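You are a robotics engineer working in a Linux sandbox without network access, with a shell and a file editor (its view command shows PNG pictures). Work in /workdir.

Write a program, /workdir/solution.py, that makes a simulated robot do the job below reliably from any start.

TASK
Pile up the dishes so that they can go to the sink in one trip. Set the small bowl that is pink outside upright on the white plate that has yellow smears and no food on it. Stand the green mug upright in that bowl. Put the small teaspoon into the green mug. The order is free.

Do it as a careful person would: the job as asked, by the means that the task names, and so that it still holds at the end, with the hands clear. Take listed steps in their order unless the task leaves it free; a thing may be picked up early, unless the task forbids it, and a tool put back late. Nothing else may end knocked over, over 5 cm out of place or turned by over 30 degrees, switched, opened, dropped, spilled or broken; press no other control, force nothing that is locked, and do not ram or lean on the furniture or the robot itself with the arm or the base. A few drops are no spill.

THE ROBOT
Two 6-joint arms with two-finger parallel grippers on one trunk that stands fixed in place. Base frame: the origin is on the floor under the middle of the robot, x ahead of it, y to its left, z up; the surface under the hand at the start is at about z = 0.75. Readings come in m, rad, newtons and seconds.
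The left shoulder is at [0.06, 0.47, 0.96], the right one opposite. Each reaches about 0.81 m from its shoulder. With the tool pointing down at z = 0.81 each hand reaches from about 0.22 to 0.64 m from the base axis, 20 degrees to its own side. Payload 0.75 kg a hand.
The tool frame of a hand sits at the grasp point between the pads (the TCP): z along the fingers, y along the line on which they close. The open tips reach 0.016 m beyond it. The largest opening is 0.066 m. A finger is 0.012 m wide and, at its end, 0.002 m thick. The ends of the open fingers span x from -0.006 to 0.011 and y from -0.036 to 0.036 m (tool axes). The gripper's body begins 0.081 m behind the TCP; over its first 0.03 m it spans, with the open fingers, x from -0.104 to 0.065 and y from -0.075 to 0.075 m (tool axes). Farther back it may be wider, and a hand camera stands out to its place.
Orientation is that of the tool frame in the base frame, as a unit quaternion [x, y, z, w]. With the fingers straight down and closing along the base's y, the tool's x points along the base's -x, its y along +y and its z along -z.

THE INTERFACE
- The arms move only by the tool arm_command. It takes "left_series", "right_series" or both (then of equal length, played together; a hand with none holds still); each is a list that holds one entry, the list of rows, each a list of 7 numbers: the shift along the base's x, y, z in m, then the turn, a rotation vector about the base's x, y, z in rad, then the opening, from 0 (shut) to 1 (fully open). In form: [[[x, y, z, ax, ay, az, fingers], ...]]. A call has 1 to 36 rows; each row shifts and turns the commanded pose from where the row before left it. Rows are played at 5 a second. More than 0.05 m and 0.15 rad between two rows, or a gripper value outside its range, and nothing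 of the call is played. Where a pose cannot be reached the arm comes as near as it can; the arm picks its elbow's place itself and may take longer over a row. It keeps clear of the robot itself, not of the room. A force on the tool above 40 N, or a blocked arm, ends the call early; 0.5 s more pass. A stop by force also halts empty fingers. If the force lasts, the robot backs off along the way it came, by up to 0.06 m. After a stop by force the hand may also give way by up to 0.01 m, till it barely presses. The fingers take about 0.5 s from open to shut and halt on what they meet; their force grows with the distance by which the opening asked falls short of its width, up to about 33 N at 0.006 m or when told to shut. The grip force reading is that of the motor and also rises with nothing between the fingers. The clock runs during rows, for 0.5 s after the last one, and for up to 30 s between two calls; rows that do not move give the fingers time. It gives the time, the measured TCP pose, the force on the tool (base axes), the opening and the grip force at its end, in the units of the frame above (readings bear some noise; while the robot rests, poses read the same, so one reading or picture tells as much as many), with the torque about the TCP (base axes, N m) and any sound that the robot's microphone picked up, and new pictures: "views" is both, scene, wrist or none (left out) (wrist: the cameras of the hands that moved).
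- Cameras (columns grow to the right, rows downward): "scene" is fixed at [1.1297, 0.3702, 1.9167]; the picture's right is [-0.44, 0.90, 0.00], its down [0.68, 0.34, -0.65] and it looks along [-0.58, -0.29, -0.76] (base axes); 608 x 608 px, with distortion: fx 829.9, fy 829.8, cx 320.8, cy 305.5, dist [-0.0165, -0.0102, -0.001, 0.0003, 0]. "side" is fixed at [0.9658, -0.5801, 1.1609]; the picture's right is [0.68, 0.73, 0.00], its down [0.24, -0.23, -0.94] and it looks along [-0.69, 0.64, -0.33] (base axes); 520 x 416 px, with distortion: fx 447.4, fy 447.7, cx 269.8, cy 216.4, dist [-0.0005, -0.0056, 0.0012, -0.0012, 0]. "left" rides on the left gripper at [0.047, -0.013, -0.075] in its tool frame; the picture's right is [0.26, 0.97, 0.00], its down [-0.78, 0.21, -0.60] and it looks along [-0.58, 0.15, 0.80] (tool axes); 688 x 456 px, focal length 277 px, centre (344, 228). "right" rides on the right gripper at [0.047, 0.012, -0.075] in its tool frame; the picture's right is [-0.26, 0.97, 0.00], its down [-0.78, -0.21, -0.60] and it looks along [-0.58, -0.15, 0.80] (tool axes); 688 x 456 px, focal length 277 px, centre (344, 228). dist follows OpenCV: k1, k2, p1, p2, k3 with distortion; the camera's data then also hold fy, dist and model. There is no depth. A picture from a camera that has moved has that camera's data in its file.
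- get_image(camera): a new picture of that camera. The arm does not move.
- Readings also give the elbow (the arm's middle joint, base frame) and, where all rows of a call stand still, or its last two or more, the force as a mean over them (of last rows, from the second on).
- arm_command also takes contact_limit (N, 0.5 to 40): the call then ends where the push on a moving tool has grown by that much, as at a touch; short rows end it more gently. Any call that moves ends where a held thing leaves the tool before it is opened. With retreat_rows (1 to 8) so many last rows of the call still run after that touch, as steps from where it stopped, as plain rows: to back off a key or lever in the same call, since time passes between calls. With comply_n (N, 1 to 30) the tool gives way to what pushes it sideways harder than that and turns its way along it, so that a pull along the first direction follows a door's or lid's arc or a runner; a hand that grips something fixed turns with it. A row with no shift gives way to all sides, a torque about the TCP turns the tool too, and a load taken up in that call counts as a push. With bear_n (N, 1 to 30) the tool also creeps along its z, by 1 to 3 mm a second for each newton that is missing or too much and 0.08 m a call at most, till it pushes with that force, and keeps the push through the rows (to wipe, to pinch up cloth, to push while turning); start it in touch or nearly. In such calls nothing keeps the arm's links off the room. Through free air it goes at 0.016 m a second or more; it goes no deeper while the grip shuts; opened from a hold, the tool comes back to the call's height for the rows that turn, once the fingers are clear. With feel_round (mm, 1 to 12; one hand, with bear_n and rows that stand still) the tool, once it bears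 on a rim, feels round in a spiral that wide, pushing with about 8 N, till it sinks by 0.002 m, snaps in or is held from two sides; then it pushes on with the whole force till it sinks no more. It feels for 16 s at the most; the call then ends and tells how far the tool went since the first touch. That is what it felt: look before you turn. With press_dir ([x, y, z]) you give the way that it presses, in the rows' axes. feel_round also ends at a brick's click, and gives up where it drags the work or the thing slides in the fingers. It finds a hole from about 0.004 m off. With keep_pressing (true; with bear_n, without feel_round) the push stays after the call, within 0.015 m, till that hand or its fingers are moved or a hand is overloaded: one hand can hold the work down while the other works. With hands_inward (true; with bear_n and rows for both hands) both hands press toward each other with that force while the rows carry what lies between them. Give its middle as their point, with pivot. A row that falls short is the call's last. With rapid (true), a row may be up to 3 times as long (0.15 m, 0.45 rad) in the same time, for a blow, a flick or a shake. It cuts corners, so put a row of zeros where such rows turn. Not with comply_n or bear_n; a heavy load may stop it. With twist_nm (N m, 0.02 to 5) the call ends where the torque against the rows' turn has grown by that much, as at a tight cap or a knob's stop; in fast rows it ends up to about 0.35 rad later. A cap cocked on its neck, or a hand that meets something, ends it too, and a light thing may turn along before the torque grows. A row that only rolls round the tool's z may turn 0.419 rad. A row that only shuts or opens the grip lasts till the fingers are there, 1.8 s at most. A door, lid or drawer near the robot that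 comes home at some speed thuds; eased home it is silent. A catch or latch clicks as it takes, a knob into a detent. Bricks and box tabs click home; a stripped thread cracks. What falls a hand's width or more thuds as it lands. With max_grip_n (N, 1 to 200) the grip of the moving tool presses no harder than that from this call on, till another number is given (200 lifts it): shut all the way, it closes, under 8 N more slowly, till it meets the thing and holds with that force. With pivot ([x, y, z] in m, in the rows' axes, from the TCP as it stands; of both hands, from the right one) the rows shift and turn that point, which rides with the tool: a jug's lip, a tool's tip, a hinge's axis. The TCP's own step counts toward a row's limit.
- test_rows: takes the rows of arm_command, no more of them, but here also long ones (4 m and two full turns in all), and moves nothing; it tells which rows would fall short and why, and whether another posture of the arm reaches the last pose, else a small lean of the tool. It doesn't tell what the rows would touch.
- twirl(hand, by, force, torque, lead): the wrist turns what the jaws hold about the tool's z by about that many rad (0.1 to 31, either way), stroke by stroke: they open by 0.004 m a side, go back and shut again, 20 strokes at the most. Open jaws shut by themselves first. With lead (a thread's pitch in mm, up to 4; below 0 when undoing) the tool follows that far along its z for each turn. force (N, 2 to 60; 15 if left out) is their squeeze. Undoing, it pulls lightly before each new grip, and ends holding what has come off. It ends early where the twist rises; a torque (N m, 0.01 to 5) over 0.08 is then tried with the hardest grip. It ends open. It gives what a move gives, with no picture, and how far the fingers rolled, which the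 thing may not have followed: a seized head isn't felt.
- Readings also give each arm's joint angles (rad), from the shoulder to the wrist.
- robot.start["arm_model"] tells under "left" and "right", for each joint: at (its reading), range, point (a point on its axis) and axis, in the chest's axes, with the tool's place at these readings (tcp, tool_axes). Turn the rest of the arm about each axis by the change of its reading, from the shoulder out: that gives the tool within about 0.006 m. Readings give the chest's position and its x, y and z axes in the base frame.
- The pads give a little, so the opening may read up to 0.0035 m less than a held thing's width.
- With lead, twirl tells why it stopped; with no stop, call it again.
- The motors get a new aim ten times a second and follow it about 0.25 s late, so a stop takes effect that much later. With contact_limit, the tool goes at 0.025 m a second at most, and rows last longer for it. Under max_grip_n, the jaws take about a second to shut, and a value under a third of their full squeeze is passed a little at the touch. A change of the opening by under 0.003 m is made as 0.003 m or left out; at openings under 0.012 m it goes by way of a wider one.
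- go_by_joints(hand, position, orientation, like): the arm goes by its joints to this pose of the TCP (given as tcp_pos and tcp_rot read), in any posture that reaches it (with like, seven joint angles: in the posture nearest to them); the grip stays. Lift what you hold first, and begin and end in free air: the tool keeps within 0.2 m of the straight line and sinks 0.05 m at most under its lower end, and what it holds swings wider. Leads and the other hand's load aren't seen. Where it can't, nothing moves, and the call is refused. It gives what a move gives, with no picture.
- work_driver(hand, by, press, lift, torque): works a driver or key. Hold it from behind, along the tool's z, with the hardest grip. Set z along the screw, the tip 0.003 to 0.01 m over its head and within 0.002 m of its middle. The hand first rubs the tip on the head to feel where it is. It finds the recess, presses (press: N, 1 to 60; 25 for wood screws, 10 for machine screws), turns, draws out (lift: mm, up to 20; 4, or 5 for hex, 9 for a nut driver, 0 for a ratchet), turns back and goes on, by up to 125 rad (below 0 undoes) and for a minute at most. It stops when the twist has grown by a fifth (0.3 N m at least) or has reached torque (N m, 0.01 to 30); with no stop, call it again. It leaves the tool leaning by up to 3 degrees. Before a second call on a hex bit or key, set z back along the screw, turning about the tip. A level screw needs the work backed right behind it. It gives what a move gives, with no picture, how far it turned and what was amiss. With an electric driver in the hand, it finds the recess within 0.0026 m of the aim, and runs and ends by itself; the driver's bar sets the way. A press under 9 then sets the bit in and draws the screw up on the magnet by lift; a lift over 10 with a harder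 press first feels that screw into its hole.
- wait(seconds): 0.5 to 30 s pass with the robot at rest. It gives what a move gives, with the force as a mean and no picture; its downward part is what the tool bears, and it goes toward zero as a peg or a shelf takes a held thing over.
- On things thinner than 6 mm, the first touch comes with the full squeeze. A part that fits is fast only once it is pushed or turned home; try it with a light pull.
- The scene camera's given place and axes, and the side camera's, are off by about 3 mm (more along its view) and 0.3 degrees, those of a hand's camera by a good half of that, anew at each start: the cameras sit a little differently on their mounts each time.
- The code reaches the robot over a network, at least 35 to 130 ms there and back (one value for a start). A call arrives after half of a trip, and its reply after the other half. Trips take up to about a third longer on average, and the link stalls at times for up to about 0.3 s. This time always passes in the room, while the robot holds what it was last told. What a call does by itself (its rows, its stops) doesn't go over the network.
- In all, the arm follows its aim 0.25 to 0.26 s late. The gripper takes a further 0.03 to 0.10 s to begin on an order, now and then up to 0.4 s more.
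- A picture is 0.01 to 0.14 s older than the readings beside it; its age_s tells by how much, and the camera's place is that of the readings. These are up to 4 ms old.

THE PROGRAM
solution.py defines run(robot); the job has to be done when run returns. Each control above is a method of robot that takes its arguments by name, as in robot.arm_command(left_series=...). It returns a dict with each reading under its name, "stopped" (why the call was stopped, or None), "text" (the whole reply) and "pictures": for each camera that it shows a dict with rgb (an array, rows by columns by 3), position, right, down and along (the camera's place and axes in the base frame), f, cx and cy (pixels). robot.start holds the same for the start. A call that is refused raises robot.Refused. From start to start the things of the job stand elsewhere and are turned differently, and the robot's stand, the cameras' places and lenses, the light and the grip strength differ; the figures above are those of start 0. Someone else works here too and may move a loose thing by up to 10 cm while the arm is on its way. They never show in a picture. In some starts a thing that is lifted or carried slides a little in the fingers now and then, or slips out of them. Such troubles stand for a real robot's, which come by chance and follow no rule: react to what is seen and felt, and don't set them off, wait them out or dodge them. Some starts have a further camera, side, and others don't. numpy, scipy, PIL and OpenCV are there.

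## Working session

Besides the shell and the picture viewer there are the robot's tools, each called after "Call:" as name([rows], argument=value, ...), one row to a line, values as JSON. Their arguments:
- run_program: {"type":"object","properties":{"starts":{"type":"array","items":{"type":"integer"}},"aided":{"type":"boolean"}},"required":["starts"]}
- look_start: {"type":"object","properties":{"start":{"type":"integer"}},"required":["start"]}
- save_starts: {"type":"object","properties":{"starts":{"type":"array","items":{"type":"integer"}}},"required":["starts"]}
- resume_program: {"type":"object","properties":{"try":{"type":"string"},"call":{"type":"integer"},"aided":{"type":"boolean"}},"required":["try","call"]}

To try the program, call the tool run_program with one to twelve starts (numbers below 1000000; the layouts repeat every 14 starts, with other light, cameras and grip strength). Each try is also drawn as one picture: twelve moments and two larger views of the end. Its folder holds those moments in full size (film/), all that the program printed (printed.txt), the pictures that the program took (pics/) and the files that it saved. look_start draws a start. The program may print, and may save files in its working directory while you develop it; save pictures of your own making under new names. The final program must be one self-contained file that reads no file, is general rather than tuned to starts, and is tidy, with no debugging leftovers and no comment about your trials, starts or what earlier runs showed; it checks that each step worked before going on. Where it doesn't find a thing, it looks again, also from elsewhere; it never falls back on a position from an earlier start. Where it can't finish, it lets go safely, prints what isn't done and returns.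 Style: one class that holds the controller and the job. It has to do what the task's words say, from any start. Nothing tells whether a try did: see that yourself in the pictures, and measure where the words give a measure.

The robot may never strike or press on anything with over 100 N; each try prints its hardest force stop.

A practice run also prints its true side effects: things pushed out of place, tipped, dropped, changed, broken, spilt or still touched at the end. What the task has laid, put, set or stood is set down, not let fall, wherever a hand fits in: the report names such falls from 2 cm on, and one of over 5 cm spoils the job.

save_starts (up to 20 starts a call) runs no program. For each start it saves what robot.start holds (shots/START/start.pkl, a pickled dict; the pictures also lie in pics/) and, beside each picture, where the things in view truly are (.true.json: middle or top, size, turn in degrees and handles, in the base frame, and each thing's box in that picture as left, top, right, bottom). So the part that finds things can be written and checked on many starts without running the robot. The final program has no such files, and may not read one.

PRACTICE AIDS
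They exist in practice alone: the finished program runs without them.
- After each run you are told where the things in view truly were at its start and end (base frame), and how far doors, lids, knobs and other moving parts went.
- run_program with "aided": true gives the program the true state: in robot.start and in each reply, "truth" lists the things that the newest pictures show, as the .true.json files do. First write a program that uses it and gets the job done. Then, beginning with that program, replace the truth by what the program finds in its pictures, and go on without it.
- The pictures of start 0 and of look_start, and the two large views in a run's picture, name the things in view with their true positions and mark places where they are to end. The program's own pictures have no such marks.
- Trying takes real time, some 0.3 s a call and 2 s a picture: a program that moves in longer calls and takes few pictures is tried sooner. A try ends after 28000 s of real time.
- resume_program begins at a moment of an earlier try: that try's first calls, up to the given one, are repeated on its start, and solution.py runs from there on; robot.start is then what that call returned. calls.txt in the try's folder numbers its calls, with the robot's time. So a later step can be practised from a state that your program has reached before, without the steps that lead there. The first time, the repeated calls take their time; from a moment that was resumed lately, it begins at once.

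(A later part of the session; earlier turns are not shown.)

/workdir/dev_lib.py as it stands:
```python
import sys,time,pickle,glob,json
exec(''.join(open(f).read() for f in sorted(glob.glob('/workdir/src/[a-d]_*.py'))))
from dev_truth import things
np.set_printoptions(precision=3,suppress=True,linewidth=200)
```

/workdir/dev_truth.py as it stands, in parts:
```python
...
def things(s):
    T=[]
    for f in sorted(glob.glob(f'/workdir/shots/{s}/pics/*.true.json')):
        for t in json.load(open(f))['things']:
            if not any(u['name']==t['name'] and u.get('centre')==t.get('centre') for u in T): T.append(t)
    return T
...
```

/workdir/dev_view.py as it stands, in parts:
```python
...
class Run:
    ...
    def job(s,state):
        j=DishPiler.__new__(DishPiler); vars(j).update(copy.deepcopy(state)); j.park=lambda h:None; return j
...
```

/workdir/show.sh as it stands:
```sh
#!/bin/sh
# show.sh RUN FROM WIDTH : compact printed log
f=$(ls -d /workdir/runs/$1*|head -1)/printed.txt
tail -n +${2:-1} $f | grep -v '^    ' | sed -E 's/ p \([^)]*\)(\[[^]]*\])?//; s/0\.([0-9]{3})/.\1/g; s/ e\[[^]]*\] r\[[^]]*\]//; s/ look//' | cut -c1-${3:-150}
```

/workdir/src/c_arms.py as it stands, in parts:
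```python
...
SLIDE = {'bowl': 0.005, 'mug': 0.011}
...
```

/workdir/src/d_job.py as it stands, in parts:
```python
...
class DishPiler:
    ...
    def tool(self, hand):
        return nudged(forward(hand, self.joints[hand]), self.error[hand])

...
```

```bash
cd /workdir && ./show.sh 017_start87 | cut -c1-125 | sed -n '22,95p'
```

```text
UNDONE ['mug', 'spoon']
PLAN mug left 3.04 direct elbow 1.67 tilt 40 40 
58 95s l S:bmp W:m g.0420 m (.514 .211 .750 t0)[-2 -12 0 T0]
PLAN mug left 2.31 direct elbow 1.27 tilt 35 35 
61 97s l S:bmp W:m g.0420 m (.513 .214 .750 t0)[-2 -23 0 T0]
64 100s l S:bmp W:m g.0420 m (.515 .215 .750 t0)[0 -22 0 T0]
68 104s l S:bmp W:m g.0420 m (.516 .215 .750 t0)[1 -22 0 T0]
73 110s l S:bmp W:m g.0070 m* (.515 .211 .776 t1)[-0 -21 0 T3]
74 SLIDE mug [14. -0. -9.] g.0065 T4 z.862
75 SLIDE mug [  5. -12.  -3.] g.0065 T3 z.892
80 124s l S:bmp W:bm g.0065 m* (.363 -.133 .847 t3)[2 1 4 T5]
81 SLIDE mug [-5. -4. 12.] g.0065 T3 z.894
84 128s l S:bmp W:m g.0065 m* (.358 -.143 .843 t0)[3 1 5 T2]
87 131s l S:bmp W:bm g.0065 m* (.356 -.141 .797 t1)[2 2 4 T2]
93 land [9.8 7.4 4.3 4.  3.7 3.6]
97 150s SURVEY m (.353 -.146 .774 t3)[-3 1 -1 T4] b (.365 -.139 .755 t0)[2 -2 0 T0] s (.635 -.207 .750 t0)[-1 -0 0 T0]
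UNDONE ['spoon']
PLAN spoon right 4.89 relay elbow 1.00 tilt 27 27 along -28 skew 0
99 156s sight z.845 s (.624 -.209 .754 t1)[-12 -2 4 T0]
101 158s sight z.798 s (.630 -.207 .747 t1)[-6 -0 -3 T0]
108 land [17.5 14.9 10.5  5.8  4.1  3.9  3.9]
109 166s sight z.766 s (.623 -.206 .750 t3)[-13 1 0 T0]
120 land [18.2 15.7 15.7 13.1  6.3  3.8 -0.5 -0.8 -0.9 -0.9]
121 178s sight z.767 s (.632 -.205 .750 t3)[-4 2 -0 T0]
125 182s r S:mp W: g.0052 s* (.630 -.202 .767 t4)[-3 2 -0 T9]
127 STOPPED stopped in row 7 (right hand): the held thing left the tool; the comma
127 SLIDE spoon [-33.  12.  71.] g.0000 T19 z.769
Trouble: the right arm was stopped: stopped in row 7 (right hand): the held thing left the tool; the commanded pose is now th
132 200s SURVEY m (.352 -.147 .773 t3)[-4 0 -2 T4] b (.365 -.139 .755 t0)[2 -2 0 T0] s (.561 -.313 .750 t0)[-5 2 -12 T19]
UNDONE ['spoon']
PLAN spoon right 5.41 direct elbow 1.28 tilt 0 72 along -28 skew 45
135 206s r S:bmp W:bmp g.0660 s (.561 -.313 .750 t0)[-5 2 -12 T19]
138 218s sight z.855 s (.563 -.311 .751 t4)[-3 4 -11 T19]
140 221s sight z.799 s (.566 -.315 .756 t6)[-0 1 -6 T19]
153 land [ 17.   15.3  13.    7.8   4.6   0.9  -0.7  -6.8 -10.2 -10.3 -10.4 -10.5]
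154 234s sight z.767 s (.566 -.316 .750 t2)[0 -1 -12 T19]
159 239s r S:bmp W: g.0053 s* (.551 -.330 .778 t2)[8 -3 0 T167]
Trouble: the spoon cannot be carried to its place
163 243s r S:bmp W: g.0053 s* (.553 -.332 .803 t1)[9 -3 -5 T167]
167 246s r S:bmp W: g.0053 s* (.551 -.329 .777 t1)[8 -4 -4 T167]
170 248s r S:bmp W: g.0053 s* (.550 -.330 .774 t1)[9 -4 -4 T166]
175 land [11.8 10.2  5.9  1.1 -2.7]
180 268s SURVEY m (.350 -.149 .773 t4)[-4 -2 -2 T4] b (.365 -.139 .755 t0)[2 -2 -0 T0] s (.547 -.319 .750 t0)[4 6 -7 T171]
UNDONE ['spoon']
PLAN spoon right 3.37 direct elbow 1.20 tilt 0 72 along -28 skew -15
183 274s r S:bmp W:bmp g.0657 s (.547 -.319 .750 t0)[4 6 -7 T171]
186 286s sight z.854 s (.544 -.325 .741 t4)[1 0 -16 T171]
188 289s sight z.789 s (.547 -.327 .749 t3)[3 -2 -8 T171]
198 land [17.7 13.6  9.9  7.1  2.2 -0.8 -4.5 -5.8 -5.9 -6. ]
199 299s sight z.766 s (.548 -.322 .749 t6)[4 2 -8 T171]
Trouble: the spoon has slipped out of the fingers
207 317s SURVEY m (.349 -.146 .773 t4)[-4 -0 -2 T4] b (.365 -.139 .755 t0)[2 -2 -0 T0] s (.550 -.327 .750 t0)[3 13 -14 T19]
UNDONE ['spoon']
PLAN spoon right 4.39 direct elbow 1.18 tilt 0 72 along -28 skew -30
210 323s r S:bmp W:bmp g.0660 s (.550 -.327 .750 t0)[3 13 -14 T19]
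213 335s sight z.856 s (.550 -.340 .754 t1)[3 -0 -10 T19]
215 338s sight z.798 s (.550 -.339 .755 t2)[3 1 -9 T19]
225 land [17.3 14.9 11.2  5.9  1.9 -2.4 -8.5 -9.4 -9.5 -9.6]
226 348s sight z.766 s (.555 -.332 .747 t4)[8 8 -17 T19]
236 land [18.8 17.7 16.5 12.   7.9  4.   1.9  1.8  1.7]
237 359s sight z.768 s (.548 -.337 .754 t2)[1 4 -10 T19]
Trouble: the fingers did not shut on the spoon as they should
244 376s SURVEY m (.350 -.150 .773 t6)[-4 -3 -2 T4] b (.364 -.139 .755 t0)[1 -2 0 T0] s (.550 -.327 .750 t0)[1 -3 -13 T24]
UNDONE ['spoon']
PLAN spoon right 4.12 direct elbow 1.23 tilt 0 72 along -28 skew 0
247 382s r S:bmp W:bmp g.0658 s (.550 -.327 .750 t0)[1 -3 -13 T24]
250 394s sight z.855 s (.550 -.321 .745 t3)[0 3 -18 T24]
252 397s sight z.793 s (.551 -.324 .751 t11)[2 1 -12 T24]
254 399s sight z.797 s (.548 -.324 .749 t8)[-1 1 -14 T24]
264 land [14.6 12.6 12.1  8.4  3.6  0.1 -4.  -4.6 -4.8 -4.9]
265 410s sight z.769 s (.555 -.324 .750 t4)[6 1 -13 T24]
270 415s r S:bmp W: g.0025 s* (.555 -.324 .775 t7)[5 -2 -13 T20]
273 417s r S:bmp W: g.0025 s* (.556 -.324 .777 t4)[5 -1 -17 T18]
277 420s r S:bmp W: g.0025 s* (.555 -.325 .773 t4)[4 -2 -17 T18]
```

```bash
cd /workdir && ./show.sh 017_start92 | cut -c1-125 | sed -n '14,75p' | uniq -f1
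```

```text
PLAN mug right 8.08 direct elbow 0.79 tilt 45 45 
42 64s r S:bmp W:m g.0418 m (.667 -.093 .750 t0)[6 -7 0 T0]
45 66s r S:bmp W:m g.0418 m (.659 -.030 .750 t0)[5 -7 0 T0]
PLAN mug right 12.65 direct elbow 0.75 tilt 50 50 
48 68s r S:bmp W:m g.0418 m (.658 -.030 .750 t0)[5 -7 0 T0]
51 71s r S:bmp W:m g.0418 m (.658 -.029 .750 t0)[5 -6 0 T0]
55 76s r S:bmp W:m g.0418 m (.658 -.030 .750 t0)[5 -7 -1 T0]
58 STOPPED stopped in row 5 (right hand): the force on the tool passed its limit 
59 STOPPED stopped in row 4 (right hand): the force on the tool passed its limit 
60 STOPPED stopped in row 5 (right hand): the held thing left the tool; the comma
60 SLIDE mug [24. 16. 27.] g.0000 T0 z.797
Trouble: the right arm was stopped: stopped in row 5 (right hand): the held thing left the tool; the commanded pose is now th
65 99s SURVEY m (.651 -.013 .750 t0)[5 -6 0 T0] b (.340 -.229 .755 t0)[2 -7 0 T0] s (.622 -.375 .750 t0)[1 -9 0 T0]
UNDONE ['mug', 'spoon']
PLAN mug right 13.10 direct elbow 0.73 tilt 50 50 
68 106s r S:bmp W:m g.0419 m (.651 -.013 .750 t0)[5 -6 0 T0]
71 109s r S:bmp W:m g.0419 m (.651 -.013 .750 t0)[5 -6 0 T0]
75 114s r S:bmp W:m g.0419 m (.651 -.013 .750 t0)[5 -6 0 T0]
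78 STOPPED stopped in row 5 (right hand): the force on the tool passed its limit 
82 STOPPED stopped in row 4 (right hand): the force on the tool passed its limit 
83 STOPPED stopped in row 5 (right hand): the force on the tool passed its limit 
85 STOPPED stopped in row 4 (right hand): the force on the tool passed its limit 
Trouble: the right arm is held up
89 134s r S:mp W:m g.0077 m* (.642 -.017 .772 t0)[4 -9 0 T3]
90 STOPPED stopped in row 2 (right hand): the force on the tool passed its limit 
101 land [23.4 23.8 24.2 22.5 16.8 15.7  9.8  8.8  4.4  4.7  4.6  4.5]
105 159s SURVEY m (.646 -.009 .750 t0)[5 -6 0 T0] b (.340 -.229 .755 t0)[2 -7 0 T0] s (.622 -.375 .750 t0)[1 -9 0 T0]
UNDONE ['mug', 'spoon']
PLAN mug right 13.30 direct elbow 0.71 tilt 50 50 
108 166s r S:bm W:m g.0418 m (.646 -.008 .750 t0)[5 -6 1 T0]
111 169s r S:bmp W:m g.0418 m (.646 -.009 .750 t0)[5 -6 1 T0]
115 173s r S:bmp W:m g.0418 m (.646 -.009 .750 t0)[5 -5 0 T0]
117 STOPPED stopped in row 7 (right hand): the force on the tool passed its limit 
120 180s r S:bmp W:m g.0061 m* (.649 -.007 .769 t1)[4 -7 1 T4]
121 STOPPED stopped in row 10 (right hand): the force on the tool passed its limit
122 STOPPED stopped in row 5 (right hand): the force on the tool passed its limit 
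128 STOPPED stopped in row 6 (right hand): the force on the tool passed its limit 
Trouble: the right arm is held up
132 197s r S:bmp W:m g.0061 m* (.638 -.022 .765 t3)[4 -7 2 T2]
135 STOPPED stopped in row 4 (right hand): the force on the tool passed its limit 
137 STOPPED stopped in row 3 (right hand): the force on the tool passed its limit 
141 209s r S:bmp W:m g.0059 m* (.643 -.013 .752 t1)[3 -7 1 T2]
144 212s r S:bmp W:m g.0059 m* (.646 -.009 .771 t0)[3 -7 0 T2]
151 land [10.4  7.6  2.7  1.4  0.8  0.8]
155 232s SURVEY m (.648 -.003 .750 t0)[4 -5 0 T0] b (.340 -.230 .755 t0)[2 -8 0 T0] s (.622 -.375 .750 t0)[1 -9 0 T0]
UNDONE ['mug', 'spoon']
PLAN mug right 14.56 relay elbow 0.79 tilt 54 54 
158 238s r S:mp W:m g.0421 m (.648 -.003 .750 t0)[4 -5 1 T0]
161 242s r S:bmp W:m g.0421 m (.648 -.003 .750 t0)[5 -6 0 T0]
168 250s r S:bmp W:m g.0421 m (.649 -.003 .750 t0)[5 -6 0 T0]
171 STOPPED stopped in row 4 (right hand): the force on the tool passed its limit 
```

```bash
cd /workdir && ./show.sh 017_start93 | cut -c1-125 | sed -n '24,60p'
```

```text
60 90s r S:bmp W:m g.0421 m (.481 .043 .750 t0)[-9 1 0 T0]
65 96s r S:bmp W:m g.0073 m* (.479 .040 .774 t1)[-11 2 -1 T2]
70 105s r S:bmp W:bm g.0073 m* (.294 -.190 .843 t1)[-13 1 2 T1]
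73 107s r S:bmp W:bm g.0073 m* (.297 -.189 .841 t1)[-12 -0 1 T1]
77 112s r S:bmp W:bm g.0073 m* (.293 -.184 .794 t2)[-13 -1 2 T2]
84 land [11.1  7.9  4.4  1.5  1.  -0.4 -2. ]
88 130s SURVEY m (.304 -.182 .774 t4)[-13 -3 -0 T6] b (.300 -.172 .755 t0)[-10 -1 0 T0] s (.556 -.207 .750 t0)[-4 8 0 T0]
UNDONE ['spoon']
PLAN spoon right 0.30 direct elbow 1.22 tilt 0 72 along -42 skew 0
91 135s r S:bmp W:bmp g.0656 s (.556 -.207 .750 t0)[-4 8 0 T0]
93 142s sight z.858 s (.548 -.208 .746 t2)[-12 7 -4 T0]
95 145s sight z.792 s (.548 -.210 .746 t3)[-12 6 -4 T0]
105 land [16.7 12.8 10.7  3.6  0.4 -4.4 -8.9 -9.1 -9.2 -9.1]
106 155s sight z.767 s (.550 -.209 .750 t2)[-10 6 -0 T0]
110 159s r S:bmp W: g.0081 s* (.546 -.209 .766 t2)[-11 6 0 T19]
111 STOPPED stopped in row 7 (right hand): the held thing left the tool; the comma
111 SLIDE spoon [-6.  4. 36.] g.0000 T13 z.757
Trouble: the right arm was stopped: stopped in row 7 (right hand): the held thing left the tool; the commanded pose is now th
116 172s SURVEY m (.302 -.182 .773 t4)[-12 -3 -0 T6] b (.299 -.172 .755 t0)[-11 -1 0 T0] s (.551 -.206 .750 t0)[-3 10 0 T13]
UNDONE ['spoon']
PLAN spoon right 0.30 direct elbow 1.20 tilt 0 72 along -42 skew 0
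119 177s r S:bmp W:bmp g.0659 s (.551 -.206 .750 t0)[-3 10 0 T13]
121 184s sight z.857 s (.543 -.209 .743 t2)[-12 8 -7 T13]
123 187s sight z.788 s (.544 -.209 .741 t2)[-11 7 -9 T13]
132 land [15.7 12.4  9.2  6.4  2.  -2.1 -2.2 -2.7 -2.6]
133 197s sight z.767 s (.544 -.210 .750 t2)[-10 6 0 T13]
138 202s r S:bmp W: g.0078 s* (.538 -.208 .776 t2)[-11 5 -0 T13]
139 SLIDE spoon [-16.  12. -11.] g.0078 T23 z.896
140 STOPPED stopped in row 5 (right hand): the held thing left the tool; the comma
140 SLIDE spoon [-75. -17. 141.] g.0000 T18 z.757
Trouble: the right arm was stopped: stopped in row 5 (right hand): the held thing left the tool; the commanded pose is now th
145 218s SURVEY m (.301 -.181 .774 t4)[-14 -2 1 T7] b (.299 -.172 .755 t0)[-11 -1 0 T0]
148 223s r S:bmp W:bmp g.0659 
151 225s r S:bmp W:bmp g.0659 
154 227s r S:bmp W:bmp g.0659 
UNDONE ['spoon']
157 230s r S:bmp W:bmp g.0659 
```

```bash
cd /workdir && for d in runs/01[3-7]*; do s=$(grep -E 'SLIDE|left the tool|slipped' $d/printed.txt | grep -v '^Trouble: the .* arm was' | awk '/STOPPED/{printf "!"} /slipped/{printf "(slip)"} /SLIDE/{ if ($0 ~ /g0.0000/) printf "%s0 ", toupper(substr($3,1,1)); else printf "%s ", substr($3,1,1)}'); echo "$(basename $d | sed 's/_start/ /') $s"; done | column -c 200
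```

```text
bash: column: command not found
```

```bash
cd /workdir && python dev_view.py 017_start87 125 132 && cp viz/a.png viz/b.png && python dev_view.py 017_start93 138 145 && python -c "
import cv2,numpy as np
cv2.imwrite('viz/a.png',np.vstack([cv2.imread('viz/b.png'),cv2.imread('viz/a.png')]))"
```

```text
(no output)
```

View /workdir/viz/a.png

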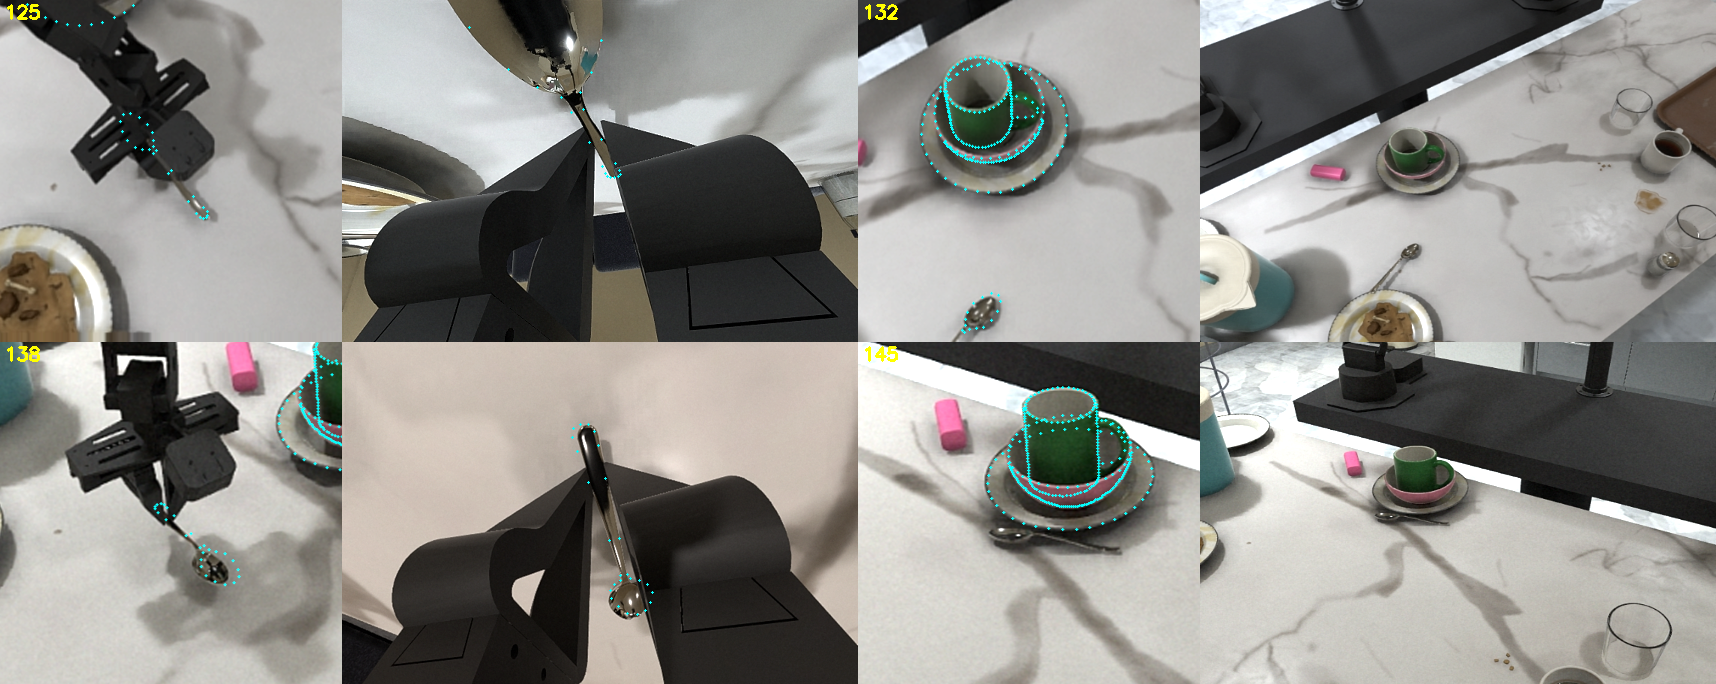

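```bash
cd /workdir && cat > slips.sh <<'E'
#!/bin/sh
for d in runs/$1*; do s=$(grep -E 'SLIDE|left the tool|slipped' $d/printed.txt | grep -v '^Trouble: the .* arm was' | awk '/STOPPED/{printf "!"} /slipped/{printf "(slip)"} /SLIDE/{ if ($0 ~ /g0.0000/) printf "%s0 ", toupper(substr($3,1,1)); else printf "%s ", substr($3,1,1)}'); printf "%s | " "$(basename $d | sed 's/_start/:/;s/^0//') $s"; done; echo
E
chmod +x slips.sh; for r in 013 014 015 016 017; do ./slips.sh $r; done
cat > dev_k7.py <<'E'
from dev_view import *
# every loss of a held thing: where, from what height, gap before
for d in sorted(glob.glob('runs/*/log.pkl')):
    tag=d.split('/')[1]
    if int(tag[:3])<int(sys.argv[1]): continue
    R=Run(tag); prev=None; shut=None; rows_since=0
    for n,name,kw,rep in R.log:
        if name!='arm_command': continue
        h='left' if 'left_series' in kw else 'right'; rows=np.array(kw[h+'_series'][0]); g=rep[h+'_finger_gap']
        if rows[0,6]>0.02 and rows[-1,6]<0.01: shut=(n,rep['clock'],np.array(rep[h+'_tcp_pos']),g)
        if rep['stopped'] and 'left the tool' in rep['stopped'] and shut:
            p=np.array(rep[h+'_tcp_pos']); T=rep['truth']; T=T['things'] if isinstance(T,dict) else T
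            near=min([t for t in T if t['name'] in('mug','small bowl','teaspoon')],key=lambda t:np.linalg.norm((np.array(t['centre'])-shut[2])[:2]) + (0.2 if (t['name']=='teaspoon')!=(shut[2][2]<0.79) else 0))
            print(tag[1:],n,near['name'],'g at shut %.1f before %.1f'%(1000*shut[3],1000*prev),'t %.1f'%(rep['clock']-shut[1]),'moved',np.round(1000*(p-shut[2])),'T',near['tilt'])
        prev=g
E
python dev_k7.py 10
```

```text
13:28 m m m s s  | 13:30 s  | 13:31 s  | 13:32  | 13:33 b m m !S0  | 13:35 b b b  | 13:36 m m  | 13:37 b m !M0  | 13:38  | 13:39 s  | 13:40 b  | 13:41 b !S0 s  | 
14:42 s  | 14:43 b b s s s  | 14:44 m m ! | 14:45  | 14:46 s  | 14:47 !s  | 14:48 m s s s  | 14:49 s  | 14:50 m m s s s s  | 14:51 s  | 14:52  | 14:53  | 
15:44 s  | 15:47  | 15:54  | 15:55 s  | 15:56  | 15:57  | 15:58  | 15:59  | 15:60 m !S0 s s  | 15:61 s  | 15:62 s  | 15:63 s !S0 s  | 
16:47  | 16:54 !S0  | 16:64 b b s !s  | 16:66 b b  | 16:68 b m  | 16:70 s  | 16:72 s s  | 16:74 s s  | 16:75 b s  | 16:76 b m s s s  | 16:77 m !M0 s  | 16:82 b s  | 
17:83 s s  | 17:84 s s s s  | 17:85 b !S0 !S0  | 17:86 b s  | 17:87 !B0 m m m !S0 (slip) | 17:88 !B0 s ! | 17:89 m s s !S0 !S0 !S0 !S0  | 17:90 s s s s s  | 17:91 ! | 17:92 !M0  | 17:93 b b b !S0 s !S0  | 17:94 b b !s s  | 
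13_start33 287 teaspoon g at shut 6.9 before 6.9 t 5.2 moved [-17.  19.  83.] T 13
13_start37 58 mug g at shut 7.0 before 3.9 t 11.2 moved [-163. -114.  102.] T 89
13_start41 94 teaspoon g at shut 6.5 before 6.5 t 5.5 moved [-37.   1.  45.] T 5
14_start44 123 small bowl g at shut 44.0 before 38.6 t 32.3 moved [ -33. -285.  251.] T 0
14_start47 220 teaspoon g at shut 2.3 before 2.3 t 1.7 moved [-2. -2.  6.] T 18
15_start60 86 teaspoon g at shut 6.8 before 6.8 t 4.4 moved [-2. -2. 22.] T 13
15_start63 96 teaspoon g at shut 2.1 before 1.3 t 6.5 moved [-1.  1. 16.] T 13
16_start54 103 teaspoon g at shut 8.1 before 8.1 t 27.4 moved [-320.   35.  128.] T 62
16_start64 158 teaspoon g at shut 7.0 before 7.0 t 2.6 moved [-1. -1. 20.] T 0
16_start77 50 mug g at shut 6.3 before 5.0 t 7.1 moved [-66. -71.  54.] T 0
17_start85 140 teaspoon g at shut 7.7 before 7.7 t 6.9 moved [-107.   48.  146.] T 176
17_start85 166 teaspoon g at shut 8.1 before 8.1 t 5.0 moved [16.  8. 96.] T 178
17_start87 19 small bowl g at shut 8.9 before 8.9 t 7.3 moved [ 17. -96.  47.] T 0
17_start87 127 teaspoon g at shut 5.2 before 5.3 t 9.6 moved [-126.  -80.   62.] T 19
17_start88 19 small bowl g at shut 9.7 before 9.7 t 5.6 moved [ -36. -106.   41.] T 0
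17_start88 194 teaspoon g at shut 8.0 before 8.0 t 2.1 moved [-4.  1. 16.] T 13
17_start89 107 teaspoon g at shut 7.8 before 1.5 t 14.9 moved [ 2. -1. 31.] T 18
17_start89 134 teaspoon g at shut 8.4 before 8.4 t 4.3 moved [ 5.  5. 51.] T 5
17_start89 164 teaspoon g at shut 8.1 before 8.1 t 5.9 moved [ 6.  4. 54.] T 18
17_start89 189 teaspoon g at shut 7.8 before 7.8 t 5.7 moved [  1.   4. 113.] T 1
17_start91 121 teaspoon g at shut 0.0 before 40.9 t 0.0 moved [0. 0. 0.] T 2
17_start92 60 mug g at shut 8.3 before 7.7 t 7.2 moved [ 4.  1. 37.] T 0
17_start93 111 teaspoon g at shut 8.1 before 8.1 t 5.1 moved [ 7.  2. 48.] T 13
17_start93 140 teaspoon g at shut 7.8 before 7.8 t 10.8 moved [-155.   64.  183.] T 18
17_start94 96 teaspoon g at shut 8.5 before 8.5 t 2.4 moved [-1. -2. 15.] T 18
```

```bash
cd /workdir && cat > dev_k8.py <<'E'
from dev_view import *
rows=[]
for d in sorted(glob.glob('runs/*/log.pkl')):
    tag=d.split('/')[1]
    if int(tag[:3])<int(sys.argv[1]): continue
    R=Run(tag); L={e[0]:e for e in R.log}
    for sn in R.snaps:
        if sn[0]!='sight': continue
        _,hand,n,before,after,T=sn
        e=L.get(n+2)
        if not e or e[1]!='arm_command' or e[2][hand+'_series'][0][-1][6]>0.01: continue
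        j=R.job(after); t=j.tool(hand); sp=j.things['spoon']; loc=(np.linalg.inv(sp)@t@np.array([0,0,.016,1]))[:3]*1000
        skew=np.degrees(np.arcsin(t[:3,1]@sp[:3,0])); g0=e[3][hand+'_finger_gap']; out='ok'; k=n+3; gs=[g0]; hang=False
        while k in L:
            _,name,kw,rep=L[k]; k+=1
            if name!='arm_command': continue
            if hand+'_series' not in kw or kw[hand+'_series'][0][-1][6]>0.02: break
            g=rep[hand+'_finger_gap']; hang|=rep[hand+'_tcp_pos'][2]>0.95
            if g<0.0007: out='DROP'; break
            gs.append(g)
        if g0<0.0007: out='miss'
        elif out=='ok' and gs[-1]<0.003: out='roll0' if g0<0.003 else 'roll'
        elif out=='DROP' and gs[-1]<0.003: out='rollDROP'
        head_cam=np.sign(t[:3,0]@sp[:3,0])
        rows.append((tag[1:3]+':'+tag[9:],n,out,'H' if hang else '-',g0*1000,T['spoon']['tilt'],loc[0],np.degrees(np.arcsin(t[2,1])),np.degrees(np.arcsin(t[:3,2]@sp[:3,0])),skew,head_cam,e[3][hand+'_finger_force'],e[3][hand+'_contact_force'][2],j.joints[hand][2]))
rows.sort(key=lambda r:(r[2],r[6]))
for r in rows:
    if abs(r[7])<float(sys.argv[2]): print('%s %3d %-5s%s g%4.1f T%-3d al %3.0f roll %2.0f pitch %3.0f skew %3.0f cam %2.0f grip %2.0f Fz %2.0f el %.2f'%r)
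E
python dev_k8.py 14 6
```

```text
17:88 191 DROP - g 8.0 T18  al -46 roll -0 pitch   7 skew  15 cam  1 grip  6 Fz 10 el 1.23
17:93 105 DROP - g 8.1 T0   al -46 roll  1 pitch  -4 skew   1 cam -1 grip 21 Fz  8 el 1.19
17:94  93 DROP - g 8.5 T0   al -46 roll -3 pitch   7 skew  15 cam -1 grip  4 Fz 11 el 0.91
17:89 157 DROP - g 8.1 T5   al -45 roll -1 pitch  16 skew  -0 cam -1 grip 21 Fz 10 el 1.00
17:89 183 DROP - g 7.8 T18  al -43 roll  5 pitch  18 skew  -0 cam -1 grip 21 Fz  8 el 1.09
17:93 132 DROP H g 7.8 T13  al -43 roll -2 pitch   0 skew  -1 cam -1 grip 20 Fz 10 el 1.29
16:64 155 DROP - g 7.0 T18  al -41 roll  4 pitch -12 skew  -0 cam -1 grip 30 Fz 10 el 0.78
17:85 160 DROP - g 8.1 T176 al -40 roll  1 pitch  -7 skew -30 cam -1 grip 33 Fz  9 el 1.03
17:85 134 DROP - g 7.7 T13  al -40 roll  2 pitch  16 skew  -0 cam -1 grip 32 Fz  8 el 1.12
17:89 128 DROP - g 8.4 T18  al -39 roll  3 pitch  19 skew -15 cam -1 grip 16 Fz  6 el 1.06
16:54  81 DROP H g 8.1 T0   al -38 roll  1 pitch  36 skew -15 cam -1 grip 33 Fz  8 el 1.06
17:87 120 DROP - g 5.2 T0   al -20 roll -3 pitch -30 skew  -0 cam  1 grip 33 Fz  6 el 1.05
17:94 151 miss - g 0.0 T13  al -46 roll  2 pitch  15 skew  30 cam -1 grip 24 Fz  8 el 1.12
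17:91 119 miss - g 0.0 T13  al -42 roll -5 pitch  18 skew -16 cam -1 grip 26 Fz  0 el 0.78
16:64 130 miss - g 0.0 T18  al -41 roll  4 pitch  -6 skew  -0 cam -1 grip 24 Fz  2 el 0.80
16:68  91 miss - g 0.0 T0   al -40 roll  0 pitch  35 skew -16 cam -1 grip 24 Fz  6 el 0.97
17:87 236 miss - g 0.0 T19  al -37 roll -5 pitch  -3 skew  31 cam -1 grip 25 Fz  9 el 1.24
17:90  86 miss - g 0.0 T0   al -35 roll  0 pitch -36 skew -15 cam  1 grip 22 Fz  1 el 0.97
17:87 384 miss - g 0.0 T14  al -22 roll  1 pitch  -1 skew  14 cam -1 grip 26 Fz 11 el 1.25
16:70 129 ok   - g11.2 T18  al -47 roll  4 pitch  -1 skew  -0 cam -1 grip  2 Fz  2 el 1.16
17:89 210 ok   H g 8.4 T0   al -46 roll -1 pitch  12 skew -30 cam -1 grip 21 Fz  8 el 0.92
16:64 179 ok   H g 8.0 T0   al -46 roll  1 pitch -12 skew   1 cam -1 grip 30 Fz  7 el 0.95
16:47  86 ok   H g 8.1 T0   al -44 roll -0 pitch  16 skew   0 cam -1 grip 33 Fz  5 el 0.90
17:86 162 ok   H g 8.2 T18  al -44 roll  5 pitch   1 skew -16 cam -1 grip 24 Fz 12 el 1.20
16:66  82 ok   H g 8.0 T0   al -44 roll  1 pitch   8 skew  29 cam -1 grip 18 Fz  7 el 0.91
16:68 115 ok   H g 8.2 T0   al -42 roll -1 pitch  26 skew   0 cam -1 grip 31 Fz  9 el 0.97
16:70 152 ok   H g 7.1 T13  al -41 roll -1 pitch  -0 skew   0 cam -1 grip 33 Fz  7 el 1.10
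17:88 214 ok   H g 6.9 T13  al -40 roll -0 pitch   7 skew   1 cam  1 grip 33 Fz 10 el 1.27
16:72 137 ok   H g 8.0 T13  al -40 roll -4 pitch   1 skew -14 cam -1 grip 33 Fz  8 el 0.78
15:55  85 ok   - g 6.9 T0   al -40 roll  3 pitch -29 skew   0 cam  1 grip 22 Fz  6 el 0.99
17:91 142 ok   H g 7.3 T5   al -40 roll  0 pitch  18 skew  -1 cam -1 grip 33 Fz  8 el 1.00
16:76 215 ok   H g 7.7 T13  al -39 roll -1 pitch  10 skew   0 cam -1 grip 23 Fz 10 el 0.99
16:82  83 ok   H g 8.4 T0   al -39 roll -1 pitch  36 skew -16 cam -1 grip 23 Fz  7 el 0.96
15:60 233 ok   H g 7.2 T13  al -39 roll  0 pitch -10 skew   0 cam  1 grip 22 Fz 10 el 0.90
17:85 185 ok   H g 5.0 T176 al -39 roll -2 pitch  -0 skew   2 cam -1 grip 33 Fz  7 el 0.93
17:94 175 ok   H g 7.0 T13  al -38 roll -3 pitch  18 skew   0 cam -1 grip 33 Fz  7 el 1.09
17:84 160 ok   H g 7.2 T18  al -38 roll -3 pitch  -8 skew  16 cam  1 grip 21 Fz  8 el 1.02
16:75 122 ok   H g 7.2 T18  al -37 roll  1 pitch  22 skew  -1 cam -1 grip 33 Fz  8 el 1.04
15:59  77 ok   - g 6.5 T0   al -37 roll  0 pitch -27 skew  -1 cam  1 grip 33 Fz  4 el 0.88
14:43 173 ok   H g 7.0 T18  al -37 roll  4 pitch  25 skew   1 cam -1 grip 31 Fz  5 el 1.43
17:90 313 ok   H g 6.7 T13  al -37 roll -0 pitch  -1 skew  -1 cam  1 grip 28 Fz 10 el 1.62
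17:90 146 ok   - g17.4 T18  al -36 roll -2 pitch  12 skew  -0 cam -1 grip  0 Fz -1 el 1.71
14:48 122 ok   H g 6.9 T18  al -36 roll  2 pitch   8 skew  -0 cam -1 grip 33 Fz  8 el 1.62
16:74 156 ok   H g 7.0 T13  al -36 roll -0 pitch   8 skew  -2 cam  1 grip 33 Fz 10 el 1.30
17:83 123 ok   H g 7.0 T0   al -35 roll -0 pitch  10 skew  -0 cam  1 grip 33 Fz  8 el 1.24
16:77 106 ok   H g 7.9 T0   al -35 roll -1 pitch  28 skew -15 cam -1 grip 16 Fz  5 el 0.98
15:55 136 ok   H g 7.4 T5   al -35 roll  1 pitch   2 skew  -0 cam -1 grip 21 Fz 11 el 1.79
14:50 135 ok   H g 7.7 T5   al -35 roll  3 pitch  10 skew  -1 cam -1 grip 24 Fz  7 el 1.15
15:59 121 ok   H g 7.1 T0   al -34 roll  2 pitch  -5 skew   1 cam -1 grip 33 Fz 11 el 1.83
17:83  83 ok   - g 6.3 T0   al -34 roll  1 pitch -30 skew   2 cam  1 grip 33 Fz  7 el 1.10
15:57  93 ok   H g 7.2 T0   al -34 roll  1 pitch  16 skew   1 cam -1 grip 30 Fz  8 el 1.06
14:52 109 ok   H g 7.0 T13  al -34 roll -3 pitch   9 skew  -1 cam -1 grip 33 Fz  7 el 1.04
14:51  88 ok   H g 6.6 T0   al -34 roll -1 pitch   6 skew   1 cam -1 grip 26 Fz  7 el 1.36
14:53  82 ok   H g 7.4 T0   al -34 roll  1 pitch  11 skew   0 cam -1 grip 21 Fz  6 el 1.30
14:42 117 ok   H g 6.8 T13  al -34 roll  0 pitch  -3 skew  -0 cam -1 grip 30 Fz  5 el 1.00
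15:58 127 ok   H g 6.7 T0   al -33 roll -1 pitch  19 skew  -1 cam  1 grip 33 Fz 11 el 1.14
15:58  89 ok   - g 6.5 T0   al -33 roll -1 pitch -19 skew   1 cam  1 grip 33 Fz  8 el 1.19
14:45 136 ok   H g 7.3 T0   al -32 roll -2 pitch   9 skew  -0 cam -1 grip 21 Fz  5 el 1.18
15:62 122 ok   H g 7.3 T0   al -31 roll -1 pitch  10 skew  -0 cam -1 grip 28 Fz  8 el 1.34
15:56 112 ok   H g 7.0 T13  al -31 roll -2 pitch  26 skew  -1 cam -1 grip 25 Fz  8 el 0.84
15:44 124 ok   H g 7.0 T5   al -31 roll -2 pitch  11 skew   0 cam -1 grip 34 Fz 11 el 1.16
14:46 126 ok   H g 6.7 T5   al -31 roll -0 pitch  23 skew  -1 cam -1 grip 23 Fz  8 el 1.42
17:87 153 ok   - g 5.3 T19  al -24 roll -1 pitch  -4 skew -47 cam -1 grip 33 Fz 11 el 1.36
14:46  91 ok   - g 5.2 T0   al  -9 roll  1 pitch -19 skew  -0 cam  1 grip 23 Fz  4 el 0.98
17:88 109 ok   - g 4.6 T0   al  -6 roll -1 pitch -19 skew   0 cam  1 grip 33 Fz  6 el 0.96
14:45  94 ok   - g 5.1 T0   al  -2 roll  3 pitch -28 skew   1 cam  1 grip 21 Fz  4 el 1.15
15:44  83 ok   - g27.4 T0   al  40 roll -1 pitch -19 skew   1 cam  1 grip 32 Fz  8 el 0.98
16:76 166 roll H g 7.4 T18  al -43 roll -0 pitch   1 skew  -0 cam -1 grip 23 Fz 10 el 1.06
15:60 184 roll H g 7.2 T18  al -42 roll -1 pitch  -9 skew  -1 cam  1 grip 22 Fz 11 el 0.95
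16:76 124 roll H g 7.4 T18  al -41 roll  2 pitch  -1 skew  -1 cam -1 grip 23 Fz  9 el 1.12
17:90 266 roll H g 6.9 T18  al -41 roll  2 pitch   3 skew  -1 cam  1 grip 28 Fz 10 el 1.60
14:43  92 roll - g 7.0 T0   al -34 roll  2 pitch  26 skew  -0 cam -1 grip 29 Fz  5 el 1.21
14:43 129 roll H g 7.0 T18  al -33 roll  2 pitch  27 skew  -1 cam -1 grip 31 Fz  4 el 1.32
17:84 119 roll0- g 1.6 T3   al -43 roll  0 pitch  -8 skew  15 cam -1 grip 32 Fz  6 el 1.01
16:74 119 roll0- g 1.7 T13  al -42 roll  1 pitch  18 skew  29 cam  1 grip 33 Fz  8 el 1.01
17:85  95 roll0- g 1.5 T0   al -42 roll -1 pitch   8 skew  -0 cam -1 grip 33 Fz  6 el 0.88
16:75  86 roll0- g 2.6 T0   al -41 roll  1 pitch  18 skew -16 cam -1 grip  5 Fz  8 el 1.07
17:90 168 roll0- g 1.3 T18  al -41 roll  3 pitch   8 skew   1 cam -1 grip 28 Fz 11 el 1.75
17:88 150 roll0- g 1.4 T0   al -40 roll -2 pitch  10 skew   1 cam  1 grip 33 Fz 10 el 1.22
17:86 124 roll0- g 1.4 T13  al -39 roll -5 pitch  10 skew -15 cam -1 grip 32 Fz  7 el 0.90
17:91  83 roll0- g 1.4 T0   al -39 roll  0 pitch  18 skew -15 cam -1 grip 33 Fz  8 el 0.94
17:94 117 roll0- g 1.1 T18  al -38 roll  1 pitch  16 skew  16 cam -1 grip 34 Fz  8 el 1.04
17:90 209 roll0- g 1.4 T18  al -36 roll  5 pitch  13 skew   0 cam -1 grip 28 Fz 12 el 1.77
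17:87 410 roll0- g 2.6 T14  al -33 roll  1 pitch   1 skew   1 cam -1 grip 34 Fz  8 el 1.23
17:86  87 roll0- g 2.4 T0   al -33 roll  1 pitch -34 skew  16 cam  1 grip  4 Fz  6 el 0.93
15:63 115 roll0- g 1.7 T13  al -32 roll  5 pitch  12 skew   1 cam -1 grip 22 Fz  8 el 0.82
17:90 106 roll0- g 2.6 T5   al -29 roll  1 pitch -36 skew -15 cam  1 grip  4 Fz  6 el 1.00
17:87 303 roll0- g 2.0 T17  al -28 roll -0 pitch  -0 skew  -1 cam  1 grip 33 Fz 14 el 1.25
17:87 343 roll0- g 2.1 T17  al -28 roll  1 pitch   2 skew  -2 cam  1 grip 33 Fz 12 el 1.27
14:47 116 roll0- g 1.3 T13  al -25 roll -0 pitch  28 skew   1 cam -1 grip 33 Fz  2 el 1.13
17:84  81 roll0- g 1.8 T0   al -10 roll  2 pitch -30 skew -32 cam  1 grip 33 Fz  6 el 0.89
16:72  99 roll0- g 1.9 T0   al  -7 roll  1 pitch -28 skew  15 cam  1 grip 33 Fz  6 el 0.89
16:64  94 roll0- g 1.9 T0   al  -6 roll  3 pitch -15 skew -31 cam  1 grip 30 Fz 10 el 1.29
16:74  80 roll0- g 1.7 T13  al  -5 roll -3 pitch -18 skew  16 cam  1 grip 33 Fz  6 el 1.02
16:76  87 roll0- g 1.9 T0   al  -4 roll  2 pitch -27 skew -15 cam  1 grip 23 Fz  7 el 0.81
17:89  89 rollDROP- g 7.8 T0   al -44 roll -2 pitch  24 skew   0 cam -1 grip 21 Fz  6 el 1.12
17:87 198 rollDROP- g 2.7 T171 al -30 roll  1 pitch   0 skew  16 cam -1 grip 33 Fz 12 el 1.27
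```

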